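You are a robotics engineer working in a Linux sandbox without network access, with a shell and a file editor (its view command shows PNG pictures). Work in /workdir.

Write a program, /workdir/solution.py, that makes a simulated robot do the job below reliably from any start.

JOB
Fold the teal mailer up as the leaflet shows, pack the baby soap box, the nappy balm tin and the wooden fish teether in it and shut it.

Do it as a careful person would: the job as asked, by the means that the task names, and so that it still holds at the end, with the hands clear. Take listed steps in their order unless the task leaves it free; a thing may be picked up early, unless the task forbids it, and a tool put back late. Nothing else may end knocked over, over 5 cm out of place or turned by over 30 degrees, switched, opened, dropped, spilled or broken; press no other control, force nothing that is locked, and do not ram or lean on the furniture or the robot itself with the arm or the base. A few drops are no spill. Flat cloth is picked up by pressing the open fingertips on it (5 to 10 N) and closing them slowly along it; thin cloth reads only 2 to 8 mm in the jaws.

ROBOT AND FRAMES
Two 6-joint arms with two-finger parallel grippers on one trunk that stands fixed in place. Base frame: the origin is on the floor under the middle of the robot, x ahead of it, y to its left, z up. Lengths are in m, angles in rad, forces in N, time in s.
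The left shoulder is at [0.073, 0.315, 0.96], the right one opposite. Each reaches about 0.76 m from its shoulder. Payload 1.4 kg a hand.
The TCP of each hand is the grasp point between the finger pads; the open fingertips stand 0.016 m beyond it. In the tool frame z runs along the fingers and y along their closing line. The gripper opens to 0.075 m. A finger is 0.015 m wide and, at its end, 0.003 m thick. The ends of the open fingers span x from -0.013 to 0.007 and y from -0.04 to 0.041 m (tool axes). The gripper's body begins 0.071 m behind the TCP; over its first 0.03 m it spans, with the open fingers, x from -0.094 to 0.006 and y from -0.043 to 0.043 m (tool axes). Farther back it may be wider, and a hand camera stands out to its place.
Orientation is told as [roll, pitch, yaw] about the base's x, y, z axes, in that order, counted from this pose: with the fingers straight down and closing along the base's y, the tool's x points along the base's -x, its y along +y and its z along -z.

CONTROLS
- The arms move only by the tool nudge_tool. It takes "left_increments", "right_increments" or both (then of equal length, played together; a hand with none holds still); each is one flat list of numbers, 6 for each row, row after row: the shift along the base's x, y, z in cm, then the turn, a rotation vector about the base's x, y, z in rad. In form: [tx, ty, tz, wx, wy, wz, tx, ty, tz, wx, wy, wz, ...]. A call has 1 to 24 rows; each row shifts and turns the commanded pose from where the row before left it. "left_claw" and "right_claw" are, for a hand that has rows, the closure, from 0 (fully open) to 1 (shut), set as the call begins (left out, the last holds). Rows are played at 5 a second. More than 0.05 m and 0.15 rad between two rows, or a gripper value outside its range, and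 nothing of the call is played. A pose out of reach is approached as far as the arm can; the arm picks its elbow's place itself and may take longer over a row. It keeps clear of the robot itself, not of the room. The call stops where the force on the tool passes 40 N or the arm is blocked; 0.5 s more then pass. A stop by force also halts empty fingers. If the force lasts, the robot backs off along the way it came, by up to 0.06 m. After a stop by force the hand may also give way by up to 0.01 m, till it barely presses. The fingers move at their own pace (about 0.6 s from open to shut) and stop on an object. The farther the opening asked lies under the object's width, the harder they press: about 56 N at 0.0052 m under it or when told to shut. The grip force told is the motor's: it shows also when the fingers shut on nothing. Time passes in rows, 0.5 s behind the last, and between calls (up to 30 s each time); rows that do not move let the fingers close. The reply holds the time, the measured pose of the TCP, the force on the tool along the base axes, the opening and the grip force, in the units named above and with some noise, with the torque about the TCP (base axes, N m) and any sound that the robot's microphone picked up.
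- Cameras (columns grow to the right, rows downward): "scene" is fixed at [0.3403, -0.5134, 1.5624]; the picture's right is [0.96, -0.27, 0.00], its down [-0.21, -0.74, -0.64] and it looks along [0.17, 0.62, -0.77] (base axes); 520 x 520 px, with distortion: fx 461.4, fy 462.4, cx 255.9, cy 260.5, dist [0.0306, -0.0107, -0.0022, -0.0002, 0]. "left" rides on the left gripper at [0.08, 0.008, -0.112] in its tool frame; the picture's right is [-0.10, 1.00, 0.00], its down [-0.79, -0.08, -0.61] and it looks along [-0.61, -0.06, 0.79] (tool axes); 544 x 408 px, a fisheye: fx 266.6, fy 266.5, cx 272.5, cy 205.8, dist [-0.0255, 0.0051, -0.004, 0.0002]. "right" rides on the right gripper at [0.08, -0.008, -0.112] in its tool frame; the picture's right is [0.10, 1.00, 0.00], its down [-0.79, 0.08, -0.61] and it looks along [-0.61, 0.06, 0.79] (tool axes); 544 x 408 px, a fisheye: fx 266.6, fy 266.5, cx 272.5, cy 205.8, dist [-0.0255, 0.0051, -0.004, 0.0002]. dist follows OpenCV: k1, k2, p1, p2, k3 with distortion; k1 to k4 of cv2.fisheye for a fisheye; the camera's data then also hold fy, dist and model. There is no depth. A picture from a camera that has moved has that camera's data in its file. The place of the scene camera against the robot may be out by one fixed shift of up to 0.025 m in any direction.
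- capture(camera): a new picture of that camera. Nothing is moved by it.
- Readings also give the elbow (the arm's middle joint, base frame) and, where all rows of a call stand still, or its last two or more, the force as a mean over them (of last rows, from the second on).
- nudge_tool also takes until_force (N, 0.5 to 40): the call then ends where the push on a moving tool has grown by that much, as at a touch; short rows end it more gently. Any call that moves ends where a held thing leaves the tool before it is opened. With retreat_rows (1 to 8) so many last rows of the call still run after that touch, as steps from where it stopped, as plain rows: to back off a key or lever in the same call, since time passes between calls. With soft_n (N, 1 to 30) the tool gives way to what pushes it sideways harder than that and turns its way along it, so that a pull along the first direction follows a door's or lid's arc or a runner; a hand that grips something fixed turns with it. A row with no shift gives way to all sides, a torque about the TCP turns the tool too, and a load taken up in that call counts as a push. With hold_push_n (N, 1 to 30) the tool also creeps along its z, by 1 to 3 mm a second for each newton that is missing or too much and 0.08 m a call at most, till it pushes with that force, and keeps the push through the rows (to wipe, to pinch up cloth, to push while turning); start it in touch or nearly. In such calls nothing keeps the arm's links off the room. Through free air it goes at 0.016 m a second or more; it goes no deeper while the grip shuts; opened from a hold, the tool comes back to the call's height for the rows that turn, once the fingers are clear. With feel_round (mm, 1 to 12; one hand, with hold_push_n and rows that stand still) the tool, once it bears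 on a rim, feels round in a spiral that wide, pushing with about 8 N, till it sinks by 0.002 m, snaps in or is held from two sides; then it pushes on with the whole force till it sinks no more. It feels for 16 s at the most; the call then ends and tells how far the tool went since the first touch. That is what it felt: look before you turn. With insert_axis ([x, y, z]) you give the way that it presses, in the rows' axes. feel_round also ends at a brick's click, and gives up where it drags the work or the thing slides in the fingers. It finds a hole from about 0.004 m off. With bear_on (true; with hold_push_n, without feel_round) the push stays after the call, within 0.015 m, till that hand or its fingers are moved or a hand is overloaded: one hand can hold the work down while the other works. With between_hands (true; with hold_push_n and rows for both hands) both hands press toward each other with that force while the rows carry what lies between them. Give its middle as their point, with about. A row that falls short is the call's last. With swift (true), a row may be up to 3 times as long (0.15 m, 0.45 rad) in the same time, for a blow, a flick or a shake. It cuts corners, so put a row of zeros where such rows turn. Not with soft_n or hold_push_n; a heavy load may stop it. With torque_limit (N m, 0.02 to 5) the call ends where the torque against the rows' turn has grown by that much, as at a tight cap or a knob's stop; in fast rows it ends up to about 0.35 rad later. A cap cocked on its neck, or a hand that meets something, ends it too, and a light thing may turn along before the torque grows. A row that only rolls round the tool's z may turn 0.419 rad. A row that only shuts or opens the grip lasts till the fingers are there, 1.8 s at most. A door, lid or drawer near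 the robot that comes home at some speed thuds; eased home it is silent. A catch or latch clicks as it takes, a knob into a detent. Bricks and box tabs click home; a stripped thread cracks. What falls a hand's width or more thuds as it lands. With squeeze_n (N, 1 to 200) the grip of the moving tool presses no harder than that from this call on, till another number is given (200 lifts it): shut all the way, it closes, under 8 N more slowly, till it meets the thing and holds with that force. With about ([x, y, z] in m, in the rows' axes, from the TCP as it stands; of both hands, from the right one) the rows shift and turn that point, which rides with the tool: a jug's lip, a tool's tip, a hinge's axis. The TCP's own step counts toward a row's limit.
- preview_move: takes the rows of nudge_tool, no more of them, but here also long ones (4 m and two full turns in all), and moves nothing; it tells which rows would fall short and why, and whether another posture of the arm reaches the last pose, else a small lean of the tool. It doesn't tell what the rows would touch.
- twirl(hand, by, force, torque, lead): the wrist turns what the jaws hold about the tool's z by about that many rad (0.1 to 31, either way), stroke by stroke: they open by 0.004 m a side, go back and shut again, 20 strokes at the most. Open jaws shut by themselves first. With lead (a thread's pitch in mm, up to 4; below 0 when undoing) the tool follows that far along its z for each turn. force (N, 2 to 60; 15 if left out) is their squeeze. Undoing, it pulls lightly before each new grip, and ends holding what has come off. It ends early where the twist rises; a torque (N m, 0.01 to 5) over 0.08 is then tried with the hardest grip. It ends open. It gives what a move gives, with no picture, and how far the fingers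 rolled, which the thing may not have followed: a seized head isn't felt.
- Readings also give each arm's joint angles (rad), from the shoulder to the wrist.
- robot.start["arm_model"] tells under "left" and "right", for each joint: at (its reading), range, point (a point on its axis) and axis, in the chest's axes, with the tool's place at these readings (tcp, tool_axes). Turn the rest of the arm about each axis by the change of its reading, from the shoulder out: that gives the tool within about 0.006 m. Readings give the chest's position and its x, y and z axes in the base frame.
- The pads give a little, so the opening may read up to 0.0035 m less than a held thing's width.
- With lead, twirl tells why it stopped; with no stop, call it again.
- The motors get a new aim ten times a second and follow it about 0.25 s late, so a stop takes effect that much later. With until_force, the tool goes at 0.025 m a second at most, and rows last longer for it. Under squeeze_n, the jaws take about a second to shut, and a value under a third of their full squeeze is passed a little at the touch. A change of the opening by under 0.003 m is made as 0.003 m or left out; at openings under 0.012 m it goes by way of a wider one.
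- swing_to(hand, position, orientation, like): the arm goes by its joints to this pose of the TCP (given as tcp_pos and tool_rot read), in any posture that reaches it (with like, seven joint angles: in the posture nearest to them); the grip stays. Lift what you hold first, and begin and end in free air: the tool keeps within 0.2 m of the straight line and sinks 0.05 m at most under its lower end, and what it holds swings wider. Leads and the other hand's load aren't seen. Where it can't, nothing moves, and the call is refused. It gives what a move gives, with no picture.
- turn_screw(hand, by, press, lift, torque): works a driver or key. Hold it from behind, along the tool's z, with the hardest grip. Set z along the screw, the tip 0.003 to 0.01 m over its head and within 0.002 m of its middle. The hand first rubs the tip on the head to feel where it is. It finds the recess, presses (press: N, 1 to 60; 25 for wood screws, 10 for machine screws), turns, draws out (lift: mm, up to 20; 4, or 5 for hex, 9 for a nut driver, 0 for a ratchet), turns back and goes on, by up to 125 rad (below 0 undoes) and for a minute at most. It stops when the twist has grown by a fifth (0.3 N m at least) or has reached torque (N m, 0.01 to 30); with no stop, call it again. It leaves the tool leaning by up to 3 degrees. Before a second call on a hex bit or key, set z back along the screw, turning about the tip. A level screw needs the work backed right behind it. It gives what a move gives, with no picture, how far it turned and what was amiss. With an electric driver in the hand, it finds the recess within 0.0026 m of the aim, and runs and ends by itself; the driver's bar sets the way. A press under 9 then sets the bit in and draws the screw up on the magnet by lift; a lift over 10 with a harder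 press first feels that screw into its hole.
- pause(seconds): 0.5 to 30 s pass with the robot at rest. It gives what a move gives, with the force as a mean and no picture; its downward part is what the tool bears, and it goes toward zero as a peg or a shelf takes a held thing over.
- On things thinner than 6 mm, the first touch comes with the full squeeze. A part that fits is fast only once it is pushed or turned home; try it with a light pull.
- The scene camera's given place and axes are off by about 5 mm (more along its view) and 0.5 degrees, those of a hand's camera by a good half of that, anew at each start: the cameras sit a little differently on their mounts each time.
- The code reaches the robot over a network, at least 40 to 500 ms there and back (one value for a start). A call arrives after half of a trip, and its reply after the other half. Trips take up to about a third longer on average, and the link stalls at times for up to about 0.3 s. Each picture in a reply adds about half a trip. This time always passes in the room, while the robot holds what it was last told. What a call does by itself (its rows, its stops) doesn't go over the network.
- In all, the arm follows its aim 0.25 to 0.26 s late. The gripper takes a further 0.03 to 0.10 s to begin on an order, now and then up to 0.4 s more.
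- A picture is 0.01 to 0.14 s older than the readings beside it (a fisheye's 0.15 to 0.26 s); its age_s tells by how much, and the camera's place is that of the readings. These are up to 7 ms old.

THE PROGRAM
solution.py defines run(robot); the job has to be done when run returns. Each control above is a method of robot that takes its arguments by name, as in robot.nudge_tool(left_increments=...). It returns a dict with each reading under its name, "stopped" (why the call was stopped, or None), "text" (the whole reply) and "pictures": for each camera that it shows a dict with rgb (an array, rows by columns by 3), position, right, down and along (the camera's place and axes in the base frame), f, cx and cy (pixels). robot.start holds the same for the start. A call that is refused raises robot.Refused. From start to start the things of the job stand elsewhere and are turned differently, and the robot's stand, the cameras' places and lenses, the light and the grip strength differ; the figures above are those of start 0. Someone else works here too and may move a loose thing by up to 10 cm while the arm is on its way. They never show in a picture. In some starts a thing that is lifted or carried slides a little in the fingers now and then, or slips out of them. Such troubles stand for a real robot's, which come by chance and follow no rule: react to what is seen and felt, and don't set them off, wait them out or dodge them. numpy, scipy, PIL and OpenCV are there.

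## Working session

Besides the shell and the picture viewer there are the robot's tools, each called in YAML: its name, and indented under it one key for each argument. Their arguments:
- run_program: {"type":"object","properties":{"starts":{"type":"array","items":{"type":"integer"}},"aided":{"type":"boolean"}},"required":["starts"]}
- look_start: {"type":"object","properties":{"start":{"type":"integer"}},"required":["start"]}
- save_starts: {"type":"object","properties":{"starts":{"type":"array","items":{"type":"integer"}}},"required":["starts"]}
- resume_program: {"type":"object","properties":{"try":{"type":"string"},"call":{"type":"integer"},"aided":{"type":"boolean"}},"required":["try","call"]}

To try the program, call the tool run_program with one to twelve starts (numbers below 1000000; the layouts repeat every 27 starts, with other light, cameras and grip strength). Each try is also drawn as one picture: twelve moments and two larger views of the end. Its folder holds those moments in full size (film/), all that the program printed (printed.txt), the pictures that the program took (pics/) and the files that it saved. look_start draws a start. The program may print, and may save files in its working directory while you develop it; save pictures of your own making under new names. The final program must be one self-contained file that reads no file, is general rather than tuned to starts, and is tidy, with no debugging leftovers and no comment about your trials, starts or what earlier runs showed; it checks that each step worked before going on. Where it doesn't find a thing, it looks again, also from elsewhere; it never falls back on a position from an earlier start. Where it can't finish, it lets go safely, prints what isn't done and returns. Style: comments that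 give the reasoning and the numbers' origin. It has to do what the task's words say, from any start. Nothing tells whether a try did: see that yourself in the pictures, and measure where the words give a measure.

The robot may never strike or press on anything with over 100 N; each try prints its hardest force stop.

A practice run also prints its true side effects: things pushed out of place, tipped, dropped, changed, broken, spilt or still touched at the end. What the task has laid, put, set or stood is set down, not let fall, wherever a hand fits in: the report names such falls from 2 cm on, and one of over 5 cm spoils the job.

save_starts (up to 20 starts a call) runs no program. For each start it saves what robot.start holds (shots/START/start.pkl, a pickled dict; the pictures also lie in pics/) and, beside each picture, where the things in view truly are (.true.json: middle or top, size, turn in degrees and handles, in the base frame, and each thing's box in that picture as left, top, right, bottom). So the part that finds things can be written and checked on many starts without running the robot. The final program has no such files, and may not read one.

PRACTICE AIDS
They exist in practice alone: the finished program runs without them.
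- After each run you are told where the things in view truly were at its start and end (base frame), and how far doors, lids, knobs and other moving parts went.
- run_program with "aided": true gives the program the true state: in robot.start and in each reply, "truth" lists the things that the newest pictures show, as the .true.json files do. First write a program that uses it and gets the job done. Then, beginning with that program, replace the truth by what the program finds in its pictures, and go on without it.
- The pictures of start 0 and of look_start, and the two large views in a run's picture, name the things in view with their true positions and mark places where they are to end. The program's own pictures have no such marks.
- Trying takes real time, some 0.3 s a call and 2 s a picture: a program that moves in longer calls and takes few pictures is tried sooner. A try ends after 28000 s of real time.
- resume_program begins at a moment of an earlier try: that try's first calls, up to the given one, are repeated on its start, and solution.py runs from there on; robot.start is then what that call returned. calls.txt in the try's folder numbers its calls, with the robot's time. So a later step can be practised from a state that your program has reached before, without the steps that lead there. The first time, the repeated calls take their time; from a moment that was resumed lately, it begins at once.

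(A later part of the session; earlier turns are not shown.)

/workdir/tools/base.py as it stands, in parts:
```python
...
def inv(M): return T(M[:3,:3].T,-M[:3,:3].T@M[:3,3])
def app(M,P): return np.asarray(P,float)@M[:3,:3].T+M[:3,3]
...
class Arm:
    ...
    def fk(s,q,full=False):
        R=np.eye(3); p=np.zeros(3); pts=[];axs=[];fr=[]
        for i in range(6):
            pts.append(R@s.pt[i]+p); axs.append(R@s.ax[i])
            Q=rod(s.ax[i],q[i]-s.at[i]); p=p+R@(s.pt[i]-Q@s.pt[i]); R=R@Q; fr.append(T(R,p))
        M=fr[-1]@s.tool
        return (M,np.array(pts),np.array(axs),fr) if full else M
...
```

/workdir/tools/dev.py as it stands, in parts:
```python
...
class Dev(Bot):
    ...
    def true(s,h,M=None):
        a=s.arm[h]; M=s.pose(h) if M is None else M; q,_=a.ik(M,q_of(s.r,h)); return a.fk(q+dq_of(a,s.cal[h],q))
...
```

run_program:
  starts: [9]
  aided: true

```text
start 9: the program ran to its end; ended at 66 s after 39 calls; force stops 1, the hardest at 46 N; side effects: gift mailer is still touched; picture: runs/024_start9/film.png
truly, at the start (base frame, m): teal mailer middle [0.333, 0.003, 0.741], turned -91.0 degrees; baby soap box middle [0.469, 0.451, 0.749], turned 64.0 degrees; teal mailer inside top [0.337, 0.003, 0.743], turned -91.0 degrees; nappy balm tin middle [0.491, 0.267, 0.749], turned -99.0 degrees; wooden fish teether middle [0.286, -0.413, 0.749], turned 152.0 degrees; teal mailer right outer wall middle [0.33, -0.13, 0.741], turned to -0.0 degrees (shut 90.0, open 0.0); teal mailer right wall top middle [0.329, -0.162, 0.741], turned to 0.0 degrees (shut 90.0, open 0.0); teal mailer right front ear middle [0.249, -0.119, 0.741], turned to -0.0 degrees (shut 90.0, open 0.0); teal mailer right back ear middle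 [0.412, -0.123, 0.741], turned to 0.0 degrees (shut 90.0, open 0.0); teal mailer right inner wall middle [0.329, -0.194, 0.741], turned to 0.0 degrees (shut 90.0, open 0.0); teal mailer front wall middle [0.25, 0.005, 0.741], turned to 0.0 degrees (shut 90.0, open 0.0); teal mailer back wall middle [0.416, 0.001, 0.741], turned to -0.0 degrees (shut 90.0, open 0.0); teal mailer left wall top middle [0.337, 0.167, 0.741], turned to 0.0 degrees (shut 90.0, open 0.0); teal mailer left outer wall middle [0.336, 0.135, 0.741], turned to -0.0 degrees (shut 90.0, open 0.0); teal mailer left front ear middle [0.254, 0.128, 0.741], turned to -0.0 degrees (shut 90.0, open 0.0); teal mailer left inner wall middle [0.338, 0.199, 0.741], turned to 0.0 degrees (shut 90.0, open 0.0)
truly, at the end (base frame, m): teal mailer middle [0.386, -0.005, 0.742], turned -87.0 degrees; baby soap box middle [0.469, 0.451, 0.749], turned 64.0 degrees; teal mailer inside top [0.39, -0.005, 0.743], turned -87.0 degrees; nappy balm tin middle [0.491, 0.267, 0.749], turned -99.0 degrees; wooden fish teether middle [0.286, -0.413, 0.749], turned 152.0 degrees; teal mailer back wall middle [0.469, -0.002, 0.742], turned to 0.0 degrees (shut 90.0, open 0.0); teal mailer front wall middle [0.303, -0.009, 0.742], turned to 0.3 degrees (shut 90.0, open 0.0); teal mailer right front ear middle [0.31, -0.133, 0.742], turned to -0.1 degrees (shut 90.0, open 0.0); teal mailer lid middle [0.55, 0.002, 0.742], turned to 0.2 degrees (shut 90.0, open 0.0); teal mailer left back ear middle [0.462, 0.122, 0.742], turned to 0.4 degrees (shut 90.0, open 0.0); teal mailer right back ear middle [0.473, -0.125, 0.742], turned to 0.2 degrees (shut 90.0, open 0.0); teal mailer left outer wall middle [0.38, 0.127, 0.742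], turned to 0.4 degrees (shut 90.0, open 0.0); teal mailer right outer wall middle [0.392, -0.138, 0.742], turned to 0.4 degrees (shut 90.0, open 0.0); teal mailer left lid wing middle [0.546, 0.115, 0.742], turned to 0.0 degrees (shut 90.0, open 0.0); teal mailer right lid wing middle [0.556, -0.111, 0.742], turned to 0.1 degrees (shut 90.0, open 0.0); teal mailer left wall top middle [0.379, 0.159, 0.742], turned to -0.1 degrees (shut 90.0, open 0.0)
truly, parts that move: teal mailer right outer wall turns from 90 (shut) to 0 (open) degrees: -0 at the start, -0 to 1 on the way, 0.4 at the end; teal mailer right wall top turns from 90 (shut) to 0 (open) degrees: 0 at the start, 0 to 0 on the way, -0 at the end; teal mailer right front ear turns from 90 (shut) to 0 (open) degrees: -0 at the start, -0.1 to -0 on the way, -0.1 at the end; teal mailer right back ear turns from 90 (shut) to 0 (open) degrees: 0 at the start, 0 to 0.2 on the way, 0.2 at the end; teal mailer right inner wall turns from 90 (shut) to 0 (open) degrees: 0 at the start, 0 to 0 on the way, -0 at the end; teal mailer front wall turns from 90 (shut) to 0 (open) degrees: 0 at the start, -0.2 to 5.3 on the way, 0.3 at the end; teal mailer back wall turns from 90 (shut) to 0 (open) degrees: -0 at the start, -0 to 7.4 on the way, 0 at the end; teal mailer left wall top turns from 90 (shut) to 0 (open) degrees: 0 at the start, -0.1 to 0 on the way, -0.1 at the end
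drag [-3.4 -8.1  2. ] F [-1 -2  6]  box [ 0 16] 0
[0.3388, -0.0012, 0.76]
drag [-5.   6.7  1.2] F [-2 -6  5]  box [ 0 42] 1
[0.3807, -0.0012, 0.7593]
press [ 8.5 54.4 -3.3] [-7.  1. 21.]
n 9
== 20 16 10 table -0.3 [-10.1  -3.5  30.7]
[[-116.2 -108.   -88.9]
 [   3.6    7.2   16.3]
 [ -16.9   -8.4   -0.2]
 [  22.3    7.1   -1.3]
 [   0.1   -0.2   -0.2]]
off [  25.7 -130.5   15.4] F [-2  2 -2] F=0 box [2 2] 1
-0.2
== 10 0 12 table -0.4 [-6.9 -5.1 30.8]
[[-110.5 -110.2 -110.2 -110.  -109.5 -110.3 -109.9 -109.6 -108.9 -109.1 -108.8]
 [   3.8    4.6    5.2    6.9   10.    12.6   15.1   18.7   22.7   25.3   30.9]
 [  -9.5  -10.6   -8.4   -6.4   -5.2   -6.    -7.5   -7.    -7.2   -6.9   -7.3]
 [   8.9    1.4   -2.3   -2.1   -2.3   -2.3   -2.9   -2.8   -2.6   -2.2   -1.4]
 [  -0.2    0.2    0.3    0.9    1.7    2.2    2.5    3.3    4.1    4.1    5.3]]
off [  22.5 -136.2   37. ] F [ 1  0 -1] F=0 box [4 6] 2
0.3
  ! ['stopped in row 9 (right hand): the force on the tool passed its limit at 46 N (the readings are from after the stop); the commanded pose is now the measured one']
ABORT at line [17]
calls 40
```

```bash
cd /workdir; python3 - <<'E'
import sys; sys.path.insert(0,'tools')
from base import *
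st=pickle.load(open('shots/9/start.pkl','rb'))
for h in('right',):
    a=Arm(st,h); print(a.rng.T); 
    M,pts,axs,fr=a.fk(np.array([0,.6,1.4,.8,1.57,0]),True); print(pts,axs,M,app(inv(M),pts),sep='\n')
print(st['arm_model']['right'].keys())
for s in range(27):
    st=pickle.load(open('shots/%d/start.pkl'%s,'rb')); T_=json.load(open('shots/%d/pics/000_scene.true.json'%s))['things']
    d={t['name']:t for t in T_}
    for c in('left','right'):
        d.update({t['name']:t for t in json.load(open('shots/%d/pics/000_%s.true.json'%(s,c)))['things']})
    f=lambda n:(d[n]['centre'][:2],d[n].get('yaw')) if n in d else None
    print(s,st['chest position'],f('teal mailer'),f('baby soap box'),f('nappy balm tin'),f('wooden fish teether'))
E
```

```text
[[-2.5831 -1.5359  0.0349 -1.5359  0.0349 -2.0595]
 [ 3.0194  2.0595  3.0543  1.5359  3.1067  2.0595]]
[[ 0.06   -0.3001  0.919 ]
 [ 0.08   -0.3001  0.9599]
 [ 0.2291 -0.3001  1.1778]
 [ 0.4769 -0.3001  1.1304]
 [ 0.5388 -0.3     1.0739]
 [ 0.5134 -0.3001  1.0274]]
[[ 0.      0.      1.    ]
 [-0.0001  1.      0.    ]
 [-0.0001  1.      0.    ]
 [-0.0001  1.      0.    ]
 [-0.9422 -0.     -0.335 ]
 [ 0.335   0.0008 -0.9422]]
[[-0.9422 -0.0003  0.335   0.5158]
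 [ 0.      1.      0.0008 -0.3   ]
 [-0.335   0.0008 -0.9422  0.8893]
 [ 0.      0.      0.      1.    ]]
[[ 0.4195  0.     -0.1807]
 [ 0.387   0.0001 -0.2126]
 [ 0.1735  0.0002 -0.3679]
 [-0.0441  0.0001 -0.2403]
 [-0.0835  0.0001 -0.1662]
 [-0.044   0.     -0.131 ]]
dict_keys(['at', 'range', 'point', 'axis', 'slides', 'tcp', 'tool_axes'])
0 [0.0002, 0.0001, 0.9601] ([0.458, 0.062], -74.0) ([0.396, 0.491], 87.0) ([0.54, 0.346], -96.0) ([0.424, -0.245], 64.0)
1 [-0.0002, -0.0, 0.9601] ([0.41, -0.003], -109.0) ([0.739, 0.185], -154.0) ([0.506, 0.282], 142.0) ([0.5, -0.291], -83.0)
2 [0.0001, 0.0001, 0.9599] ([0.475, -0.01], -78.0) ([0.482, 0.403], 49.0) ([0.683, 0.265], 96.0) ([0.64, -0.411], 165.0)
3 [-0.0001, 0.0001, 0.9601] ([0.425, -0.005], -33.0) ([0.639, 0.298], 55.0) ([0.313, 0.283], 126.0) ([0.446, -0.379], -23.0)
4 [-0.0, 0.0, 0.9599] ([0.388, 0.017], -97.0) ([0.534, 0.366], -170.0) ([0.571, 0.229], 136.0) ([0.424, -0.294], -43.0)
5 [0.0001, -0.0003, 0.9602] ([0.35, 0.091], -97.0) ([0.483, 0.306], -83.0) ([0.387, 0.392], -67.0) ([0.468, -0.344], -24.0)
6 [-0.0001, -0.0001, 0.9598] ([0.453, -0.017], -160.0) ([0.32, 0.226], 65.0) ([0.415, 0.417], 52.0) ([0.505, -0.428], -23.0)
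7 [0.0001, 0.0, 0.9601] ([0.384, 0.132], -84.0) ([0.432, 0.416], -167.0) ([0.389, 0.58], 30.0) ([0.503, -0.342], -21.0)
8 [-0.0001, -0.0, 0.9601] ([0.377, 0.086], -57.0) ([0.595, 0.32], 46.0) ([0.454, 0.356], 54.0) ([0.433, -0.254], 122.0)
9 [0.0, -0.0001, 0.9599] ([0.333, 0.003], -91.0) ([0.469, 0.451], 64.0) ([0.491, 0.267], -99.0) ([0.286, -0.413], 152.0)
10 [-0.0002, 0.0001, 0.9599] ([0.413, -0.011], -132.0) ([0.349, 0.245], 103.0) ([0.468, 0.4], -142.0) ([0.498, -0.399], -164.0)
11 [0.0002, -0.0002, 0.96] ([0.424, 0.037], -51.0) ([0.437, 0.555], -126.0) ([0.507, 0.326], 0.0) ([0.352, -0.33], -146.0)
12 [-0.0, 0.0, 0.96] ([0.448, 0.012], -90.0) ([0.377, 0.478], -84.0) ([0.454, 0.332], 109.0) ([0.579, -0.407], -8.0)
13 [-0.0002, -0.0003, 0.9599] ([0.377, 0.026], -56.0) ([0.519, 0.36], 94.0) ([0.491, 0.491], -19.0) ([0.653, -0.179], -90.0)
14 [0.0001, -0.0, 0.9602] ([0.34, 0.135], -74.0) ([0.669, 0.31], 169.0) ([0.496, 0.458], -103.0) ([0.393, -0.237], 96.0)
15 [-0.0001, -0.0, 0.96] ([0.398, 0.097], -104.0) ([0.689, 0.457], 110.0) ([0.53, 0.39], -118.0) ([0.469, -0.148], 128.0)
16 [-0.0, 0.0001, 0.9601] ([0.451, -0.103], -77.0) ([0.48, 0.35], 101.0) ([0.566, 0.63], 25.0) ([0.42, -0.402], -60.0)
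17 [-0.0002, -0.0001, 0.9601] ([0.399, -0.028], -81.0) ([0.524, 0.458], 61.0) ([0.635, 0.154], -74.0) ([0.39, -0.363], -100.0)
18 [0.0, 0.0001, 0.96] ([0.563, 0.039], 81.0) ([0.508, 0.395], -120.0) ([0.363, 0.484], -72.0) ([0.442, -0.382], 17.0)
19 [0.0, 0.0001, 0.9602] ([0.481, 0.026], -105.0) ([0.497, 0.361], 148.0) ([0.611, 0.461], -26.0) ([0.422, -0.323], -154.0)
20 [-0.0001, 0.0001, 0.9601] ([0.362, -0.002], -80.0) ([0.274, 0.336], -69.0) ([0.468, 0.422], 124.0) ([0.376, -0.381], -44.0)
21 [0.0002, 0.0001, 0.9599] ([0.467, 0.036], -93.0) ([0.678, 0.281], 83.0) ([0.575, 0.341], -167.0) ([0.507, -0.328], -121.0)
22 [0.0002, 0.0001, 0.9599] ([0.54, 0.063], 55.0) ([0.569, 0.444], -104.0) ([0.513, 0.359], -179.0) ([0.523, -0.408], -141.0)
23 [0.0, -0.0001, 0.9601] ([0.353, -0.012], -104.0) ([0.509, 0.278], -64.0) ([0.368, 0.341], 171.0) ([0.45, -0.349], 112.0)
24 [-0.0001, 0.0, 0.9601] ([0.383, 0.232], -87.0) ([0.449, 0.535], 95.0) ([0.561, 0.445], 124.0) ([0.454, -0.118], -102.0)
25 [-0.0, 0.0, 0.9601] ([0.37, 0.097], -116.0) ([0.564, 0.336], 116.0) ([0.528, 0.475], -140.0) ([0.436, -0.263], 143.0)
26 [-0.0, -0.0002, 0.9601] ([0.521, -0.086], 139.0) ([0.484, 0.229], -114.0) ([0.578, 0.209], -11.0) ([0.479, -0.567], -28.0)
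```

```bash
cd /workdir; python3 - <<'E'
import cv2,numpy as np
ims=[cv2.imread('shots/%d/pics/000_scene.png'%s) for s in (3,5,2,6)]
c=[ims[0][0:240,0:300],ims[1][0:300,120:440],ims[2][120:330,180:440],ims[3][0:300,30:330]]
c=[cv2.resize(x,(int(x.shape[1]*500/x.shape[0]),500),interpolation=cv2.INTER_CUBIC) for x in c]
r1=np.hstack(c[:2]);r2=np.hstack(c[2:]); w=max(r1.shape[1],r2.shape[1])
pad=lambda r:np.pad(r,((0,0),(0,w-r.shape[1]),(0,0)))
cv2.imwrite('v/a.png',(255*(np.vstack([pad(r1),pad(r2)])/255.)**.7).astype(np.uint8))
E
```

```text
(no output)
```

View /workdir/v/a.png

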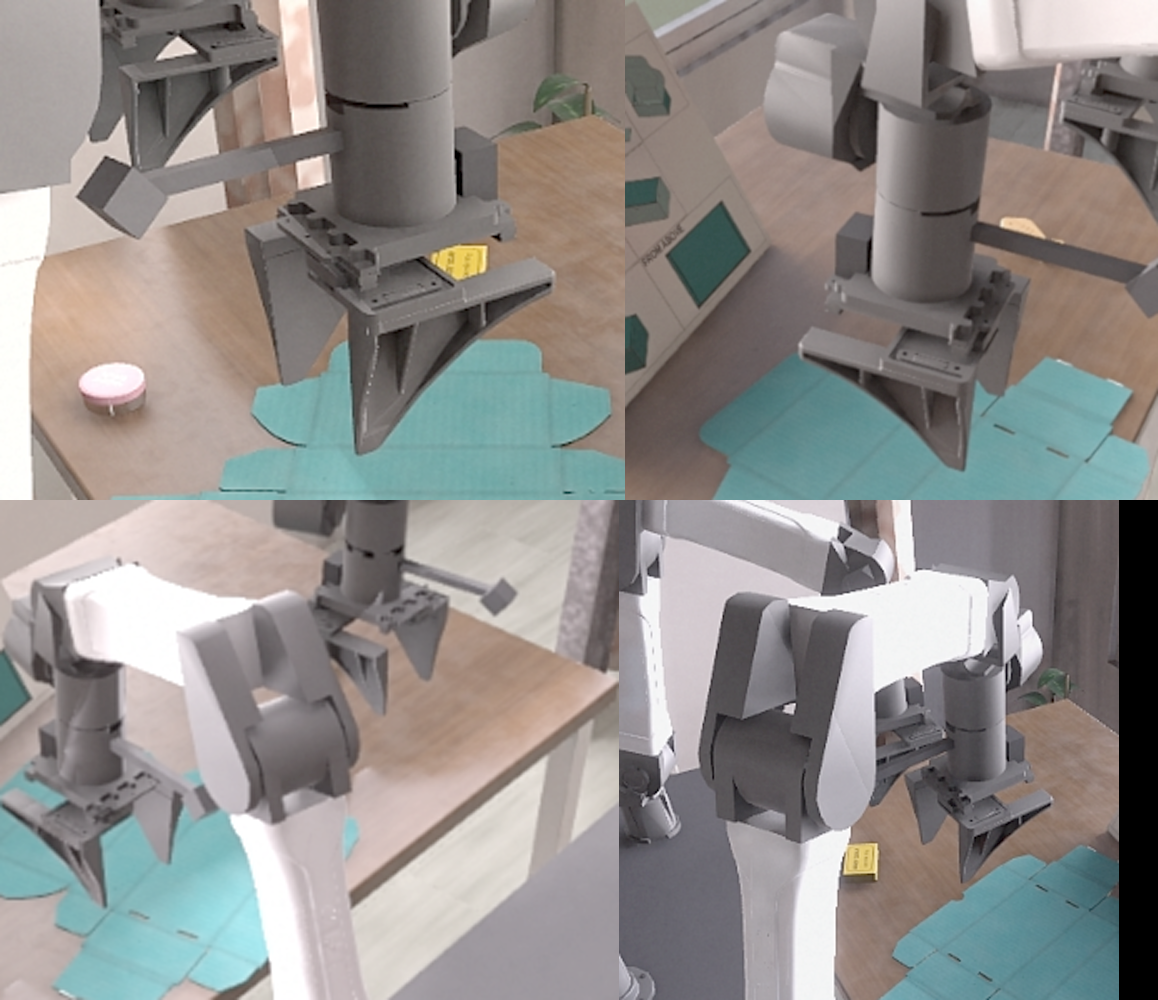

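```bash
cd /workdir; ls; ls tools runs; cat tools/base.py; cat tools/box.py
```

```text
pics
runs
shots
solution.py
start0
tools
v
runs:
003_start0
004_start9
005_start9
006_start9
007_start9
008_start9
009_start9
010_start9
011_start9
012_start9
013_start9
014_start9
015_start9
016_start9
017_start9
018_start9
019_start9
020_start9
021_start9
022_start9
023_start9
024_start9

tools:
__pycache__
base.py
box.py
c1.py
c2.py
c3.py
c4.py
c5.py
c6.py
cam.py
dev.py
flat.py
mock.py
mont.py
o1.py
import numpy as np, cv2, time, pickle, json, sys, os
from scipy.spatial.transform import Rotation as Rot
np.set_printoptions(suppress=True,precision=4,linewidth=200)
DOWN=np.diag([-1.,1.,-1.])
def rv(v): return Rot.from_rotvec(np.asarray(v,float)).as_matrix()
def lg(R): return Rot.from_matrix(R).as_rotvec()
def rpy(a): return Rot.from_euler('xyz',a).as_matrix()@DOWN
def to_rpy(R): return Rot.from_matrix(R@DOWN.T).as_euler('xyz')
def rz(a): return rv([0,0,a])
def T(R=np.eye(3),p=(0,0,0)):
    M=np.eye(4); M[:3,:3]=R; M[:3,3]=p; return M
def inv(M): return T(M[:3,:3].T,-M[:3,:3].T@M[:3,3])
def app(M,P): return np.asarray(P,float)@M[:3,:3].T+M[:3,3]
def unit(v): v=np.asarray(v,float); return v/np.linalg.norm(v)
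def rod(a,t):
    x,y,z=a; c,s=np.cos(t),np.sin(t); k=1-c
    return np.array([[c+x*x*k,x*y*k-z*s,x*z*k+y*s],[y*x*k+z*s,c+y*y*k,y*z*k-x*s],[z*x*k-y*s,z*y*k+x*s,c+z*z*k]])
J=[0,1,3,4,5,6]
class Arm:
    def __init__(s,start,h):
        m=start['arm_model'][h]; s.h=h
        C=T(np.array(start['chest axes']).T,start['chest position'])
        s.at=np.array(m['at'])[J]; s.rng=np.array(m['range'])[J]
        s.pt=app(C,np.array(m['point'])[J]); s.ax=np.array(m['axis'])[J]@C[:3,:3].T
        s.ax/=np.linalg.norm(s.ax,axis=1,keepdims=True)
        R=Rot.from_matrix(np.array(m['tool_axes']).T).as_matrix()
        s.tool=C@T(R,m['tcp'])
    def fk(s,q,full=False):
        R=np.eye(3); p=np.zeros(3); pts=[];axs=[];fr=[]
        for i in range(6):
            pts.append(R@s.pt[i]+p); axs.append(R@s.ax[i])
            Q=rod(s.ax[i],q[i]-s.at[i]); p=p+R@(s.pt[i]-Q@s.pt[i]); R=R@Q; fr.append(T(R,p))
        M=fr[-1]@s.tool
        return (M,np.array(pts),np.array(axs),fr) if full else M
    def ik(s,M,q0,it=40,margin=0.0):
        q=np.array(q0,float)
        for _ in range(it):
            A,pts,axs,_f=s.fk(q,True)
            e=np.r_[M[:3,3]-A[:3,3],0.2*lg(M[:3,:3]@A[:3,:3].T)]
            if np.abs(e).max()<1e-5: break
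            Jm=np.c_[np.cross(axs,A[:3,3]-pts),0.2*axs].T
            d=np.linalg.solve(Jm.T@Jm+1e-5*np.eye(6),Jm.T@e)
            d*=min(1,0.4/np.abs(d).max())
            q=np.clip(q+d,s.rng[:,0]+margin,s.rng[:,1]-margin)
        return q,np.linalg.norm(e)
def pose_of(r,h): return T(rpy(r[h+'_tool_rot']),r[h+'_tcp_pos'])
def q_of(r,h): return np.array(r[h+'_joint angles'])[J]
def interp(A,B,t): return T(rv(t*lg(B[:3,:3]@A[:3,:3].T))@A[:3,:3],A[:3,3]+t*(B[:3,3]-A[:3,3]))
class Abort(Exception): pass
class Bot:
    strict=True
    def __init__(s,robot,start=None):
        s.robot=robot; s.r=robot.start; st=start or robot.start
        s.arm={h:Arm(st,h) for h in ('left','right')}
        s.cmd={h:pose_of(s.r,h) for h in s.arm}; s.log=[]
    def pose(s,h): return pose_of(s.r,h)
    def force(s,h): return np.array(s.r.get(h+'_mean force',s.r[h+'_wrist_force']))
    def play(s,paths,claw={},**kw):
        n=max(len(p) for p in paths.values())
        for k in range(0,n,24):
            a={}
            for h,p in paths.items():
                rows=[]
                for i in range(k,min(n,k+24)):
                    B=p[min(i,len(p)-1)]; A=s.cmd[h]
                    rows+=list(100*(B[:3,3]-A[:3,3]))+list(lg(B[:3,:3]@A[:3,:3].T)); s.cmd[h]=B
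                a[h+'_increments']=[float(x) for x in rows]
                if h in claw: a[h+'_claw']=claw[h]
            s.r=s.robot.nudge_tool(**a,**kw)
            extra=[l for l in s.r['text'].split('\n') if not l.startswith(('time_s','left_','right_','chest','left joints','right joints','stops so far'))]
            if extra: print('  !',extra)
            if s.r['stopped'] or any('short' in l for l in extra):
                for h in paths: s.cmd[h]=s.pose(h)
                if s.strict: raise Abort()
                return False
        return True
    def solve(s,h,M):
        a=s.arm[h]; best=None; d=M[:2,3]-a.pt[0][:2]; sg=np.sign(a.ax[0][2])
        for r in (0,1.3,-1.3):
            q,e=a.ik(M,[sg*np.arctan2(d[1],d[0]),.6,1.4,.6,1.57,r],margin=.03)
            if best is None or e<best[1]-1e-4: best=(q,e)
            if e<1e-4: break
        return best
    def fly(s,h,M,claw=None):
        a=s.arm[h]; q0,_=a.ik(s.cmd[h],q_of(s.r,h)); q1,e=s.solve(h,M)
        if e>1e-3: print('  unreachable',h,M[:3,3],q1,e); M=a.fk(q1)
        n=int(np.abs(q1-q0).max()/.2)+1
        W=[a.fk(q0+(q1-q0)*(i+1)/n) for i in range(n-1)]+[M]; z=min(s.cmd[h][2,3],M[2,3])
        for w in W: w[2,3]=max(w[2,3],z)
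        return s.go(h,W,claw=claw)
    def line(s,A,B,step=0.03,turn=0.12):
        n=int(max(1,np.ceil(np.linalg.norm(B[:3,3]-A[:3,3])/step),np.ceil(np.linalg.norm(lg(B[:3,:3]@A[:3,:3].T))/turn)))
        return [interp(A,B,(i+1)/n) for i in range(n)]
    def go(s,h,B,step=0.03,claw=None,**kw):
        Bs=B if isinstance(B,list) else [B]; p=[];A=s.cmd[h]
        for B in Bs: p+=s.line(A,B,step); A=B
        return s.play({h:p},{} if claw is None else {h:claw},**kw)
    def swing(s,h,B,**kw):
        s.r=s.robot.swing_to(hand=h,position=[float(x) for x in B[:3,3]],orientation=[float(x) for x in to_rpy(B[:3,:3])],**kw); s.cmd[h]=B
        if s.r['stopped']: print('STOP',s.r['stopped']); s.cmd[h]=s.pose(h)
    def snap(s,c,tag=''):
        r=s.robot.capture(camera=c); p=r['pictures'][c]
        s.log.append(dict(tag=tag,cam=c,pic=p,r={k:v for k,v in s.r.items() if k not in('pictures','text')},truth=r.get('truth'),cmd=dict(s.cmd)))
        return p
    def save(s): pickle.dump(s.log,open('log.pkl','wb'))
def tool(z,x):
    z=unit(z); x=np.asarray(x,float); x=unit(x-z*(x@z)); return np.c_[x,np.cross(z,x),z]
from base import *
from cam import *
TH=0.0028
def _panels():
    P={}
    def add(n,parent,pivot,axis,pts,free):
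        P[n]=dict(parent=parent,pivot=np.r_[np.array(pivot)/1000,0],axis=np.array(axis,float),pts=np.array(pts)/1000,free=free)
    def sym(r): return r+[(-u,v) for u,v in r[::-1]]
    add('base',None,(0,0),(1,0,0),sym([(103.3,-54),(103.3,54)]),[])
    add('F','base',(0,-54),(-1,0,0),[(11.5,-112.6),(99.8,-112.6),(99.8,-54),(-99.8,-54),(-99.8,-112.6),(-11.5,-112.6)],[0,4])
    add('B','base',(0,54),(1,0,0),sym([(99.8,54),(99.8,111.9)]),[])
    add('lid','B',(0,111.9),(1,0,0),sym([(92.3,111.9),(92.3,216.6)]),[])
    add('tuck','lid',(0,216.6),(1,0,0),sym([(88.5,216.6),(86.5,254),(82,264),(72,269.7)]),[0,1,2,3,4,5,6])
    for s,n in ((1,'R'),(-1,'L')):
        def side(name,parent,u,pts,free):
            add(name+n,parent,(s*u,0),(0,-s,0),[(s*a,b) for a,b in pts],free)
        ear=[(99.8,57),(146,57),(150.3,61),(150.3,94.3),(126.3,109.1),(99.8,110.6)]
        side('eF','F',99.8,[(a,-b) for a,b in ear],[0,2,3,4])
        side('eB','B',99.8,ear,[0,2,3,4])
        side('o','base',103.3,[(103.3,-56.1),(161.4,-56.1),(161.4,56.1),(103.3,56.1)],[0,2])
        side('t','o'+n,161.4,[(161.4,-52),(168.1,-52),(168.1,52),(161.4,52)],[])
        side('i','t'+n,168.1,[(168.1,-52.1),(224.9,-49.1),(224.9,49.1),(168.1,52.1)],[0,1,2])
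        side('w','lid',92.3,[(92.3,113.5),(100,115),(110,120),(122,131),(133,145.3),(141,159),(141,194),(92.3,210.2)],[1,2,3,4,5,6])
    return P
PAN=_panels(); HINGES=[n for n in PAN if n!='base']
def frames(ang):
    F={}
    for n,p in PAN.items():
        if p['parent'] is None: F[n]=np.eye(4); continue
        R=rod(p['axis'],ang.get(n,0.)); F[n]=F[p['parent']]@T(R,p['pivot']-R@p['pivot'])
    return F
def tealness(rgb):
    f=cv2.GaussianBlur(rgb.astype(np.float32),(0,0),0.7)
    return ((f[...,1]+f[...,2])/2-f[...,0])/(f.mean(-1)+12)
def cam_pose(p): return T(Rot.from_matrix(np.c_[p['right'],p['down'],p['along']]).as_matrix(),p['position'])
def with_pose(p,M):
    q=dict(p); q.update(position=M[:3,3],right=M[:3,0],down=M[:3,1],along=M[:3,2]); return q
def draw(p,Mbox,ang,im=None,s=2):
    im=cv2.resize(p['rgb'],None,fx=s,fy=s,interpolation=cv2.INTER_CUBIC) if im is None else im
    for n,F in frames(ang).items():
        q=PAN[n]['pts']; t=np.linspace(0,1,8)[:,None,None]
        e=(q*(1-t)+np.roll(q,-1,0)*t).transpose(1,0,2).reshape(-1,2)
        uv=project(p,app(Mbox@F,np.c_[e,np.zeros(len(e))]))
        cv2.polylines(im,[np.int32(((uv+.5)*s-.5)*16)],True,(255,60,0),1,cv2.LINE_AA,4)
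    return im
```

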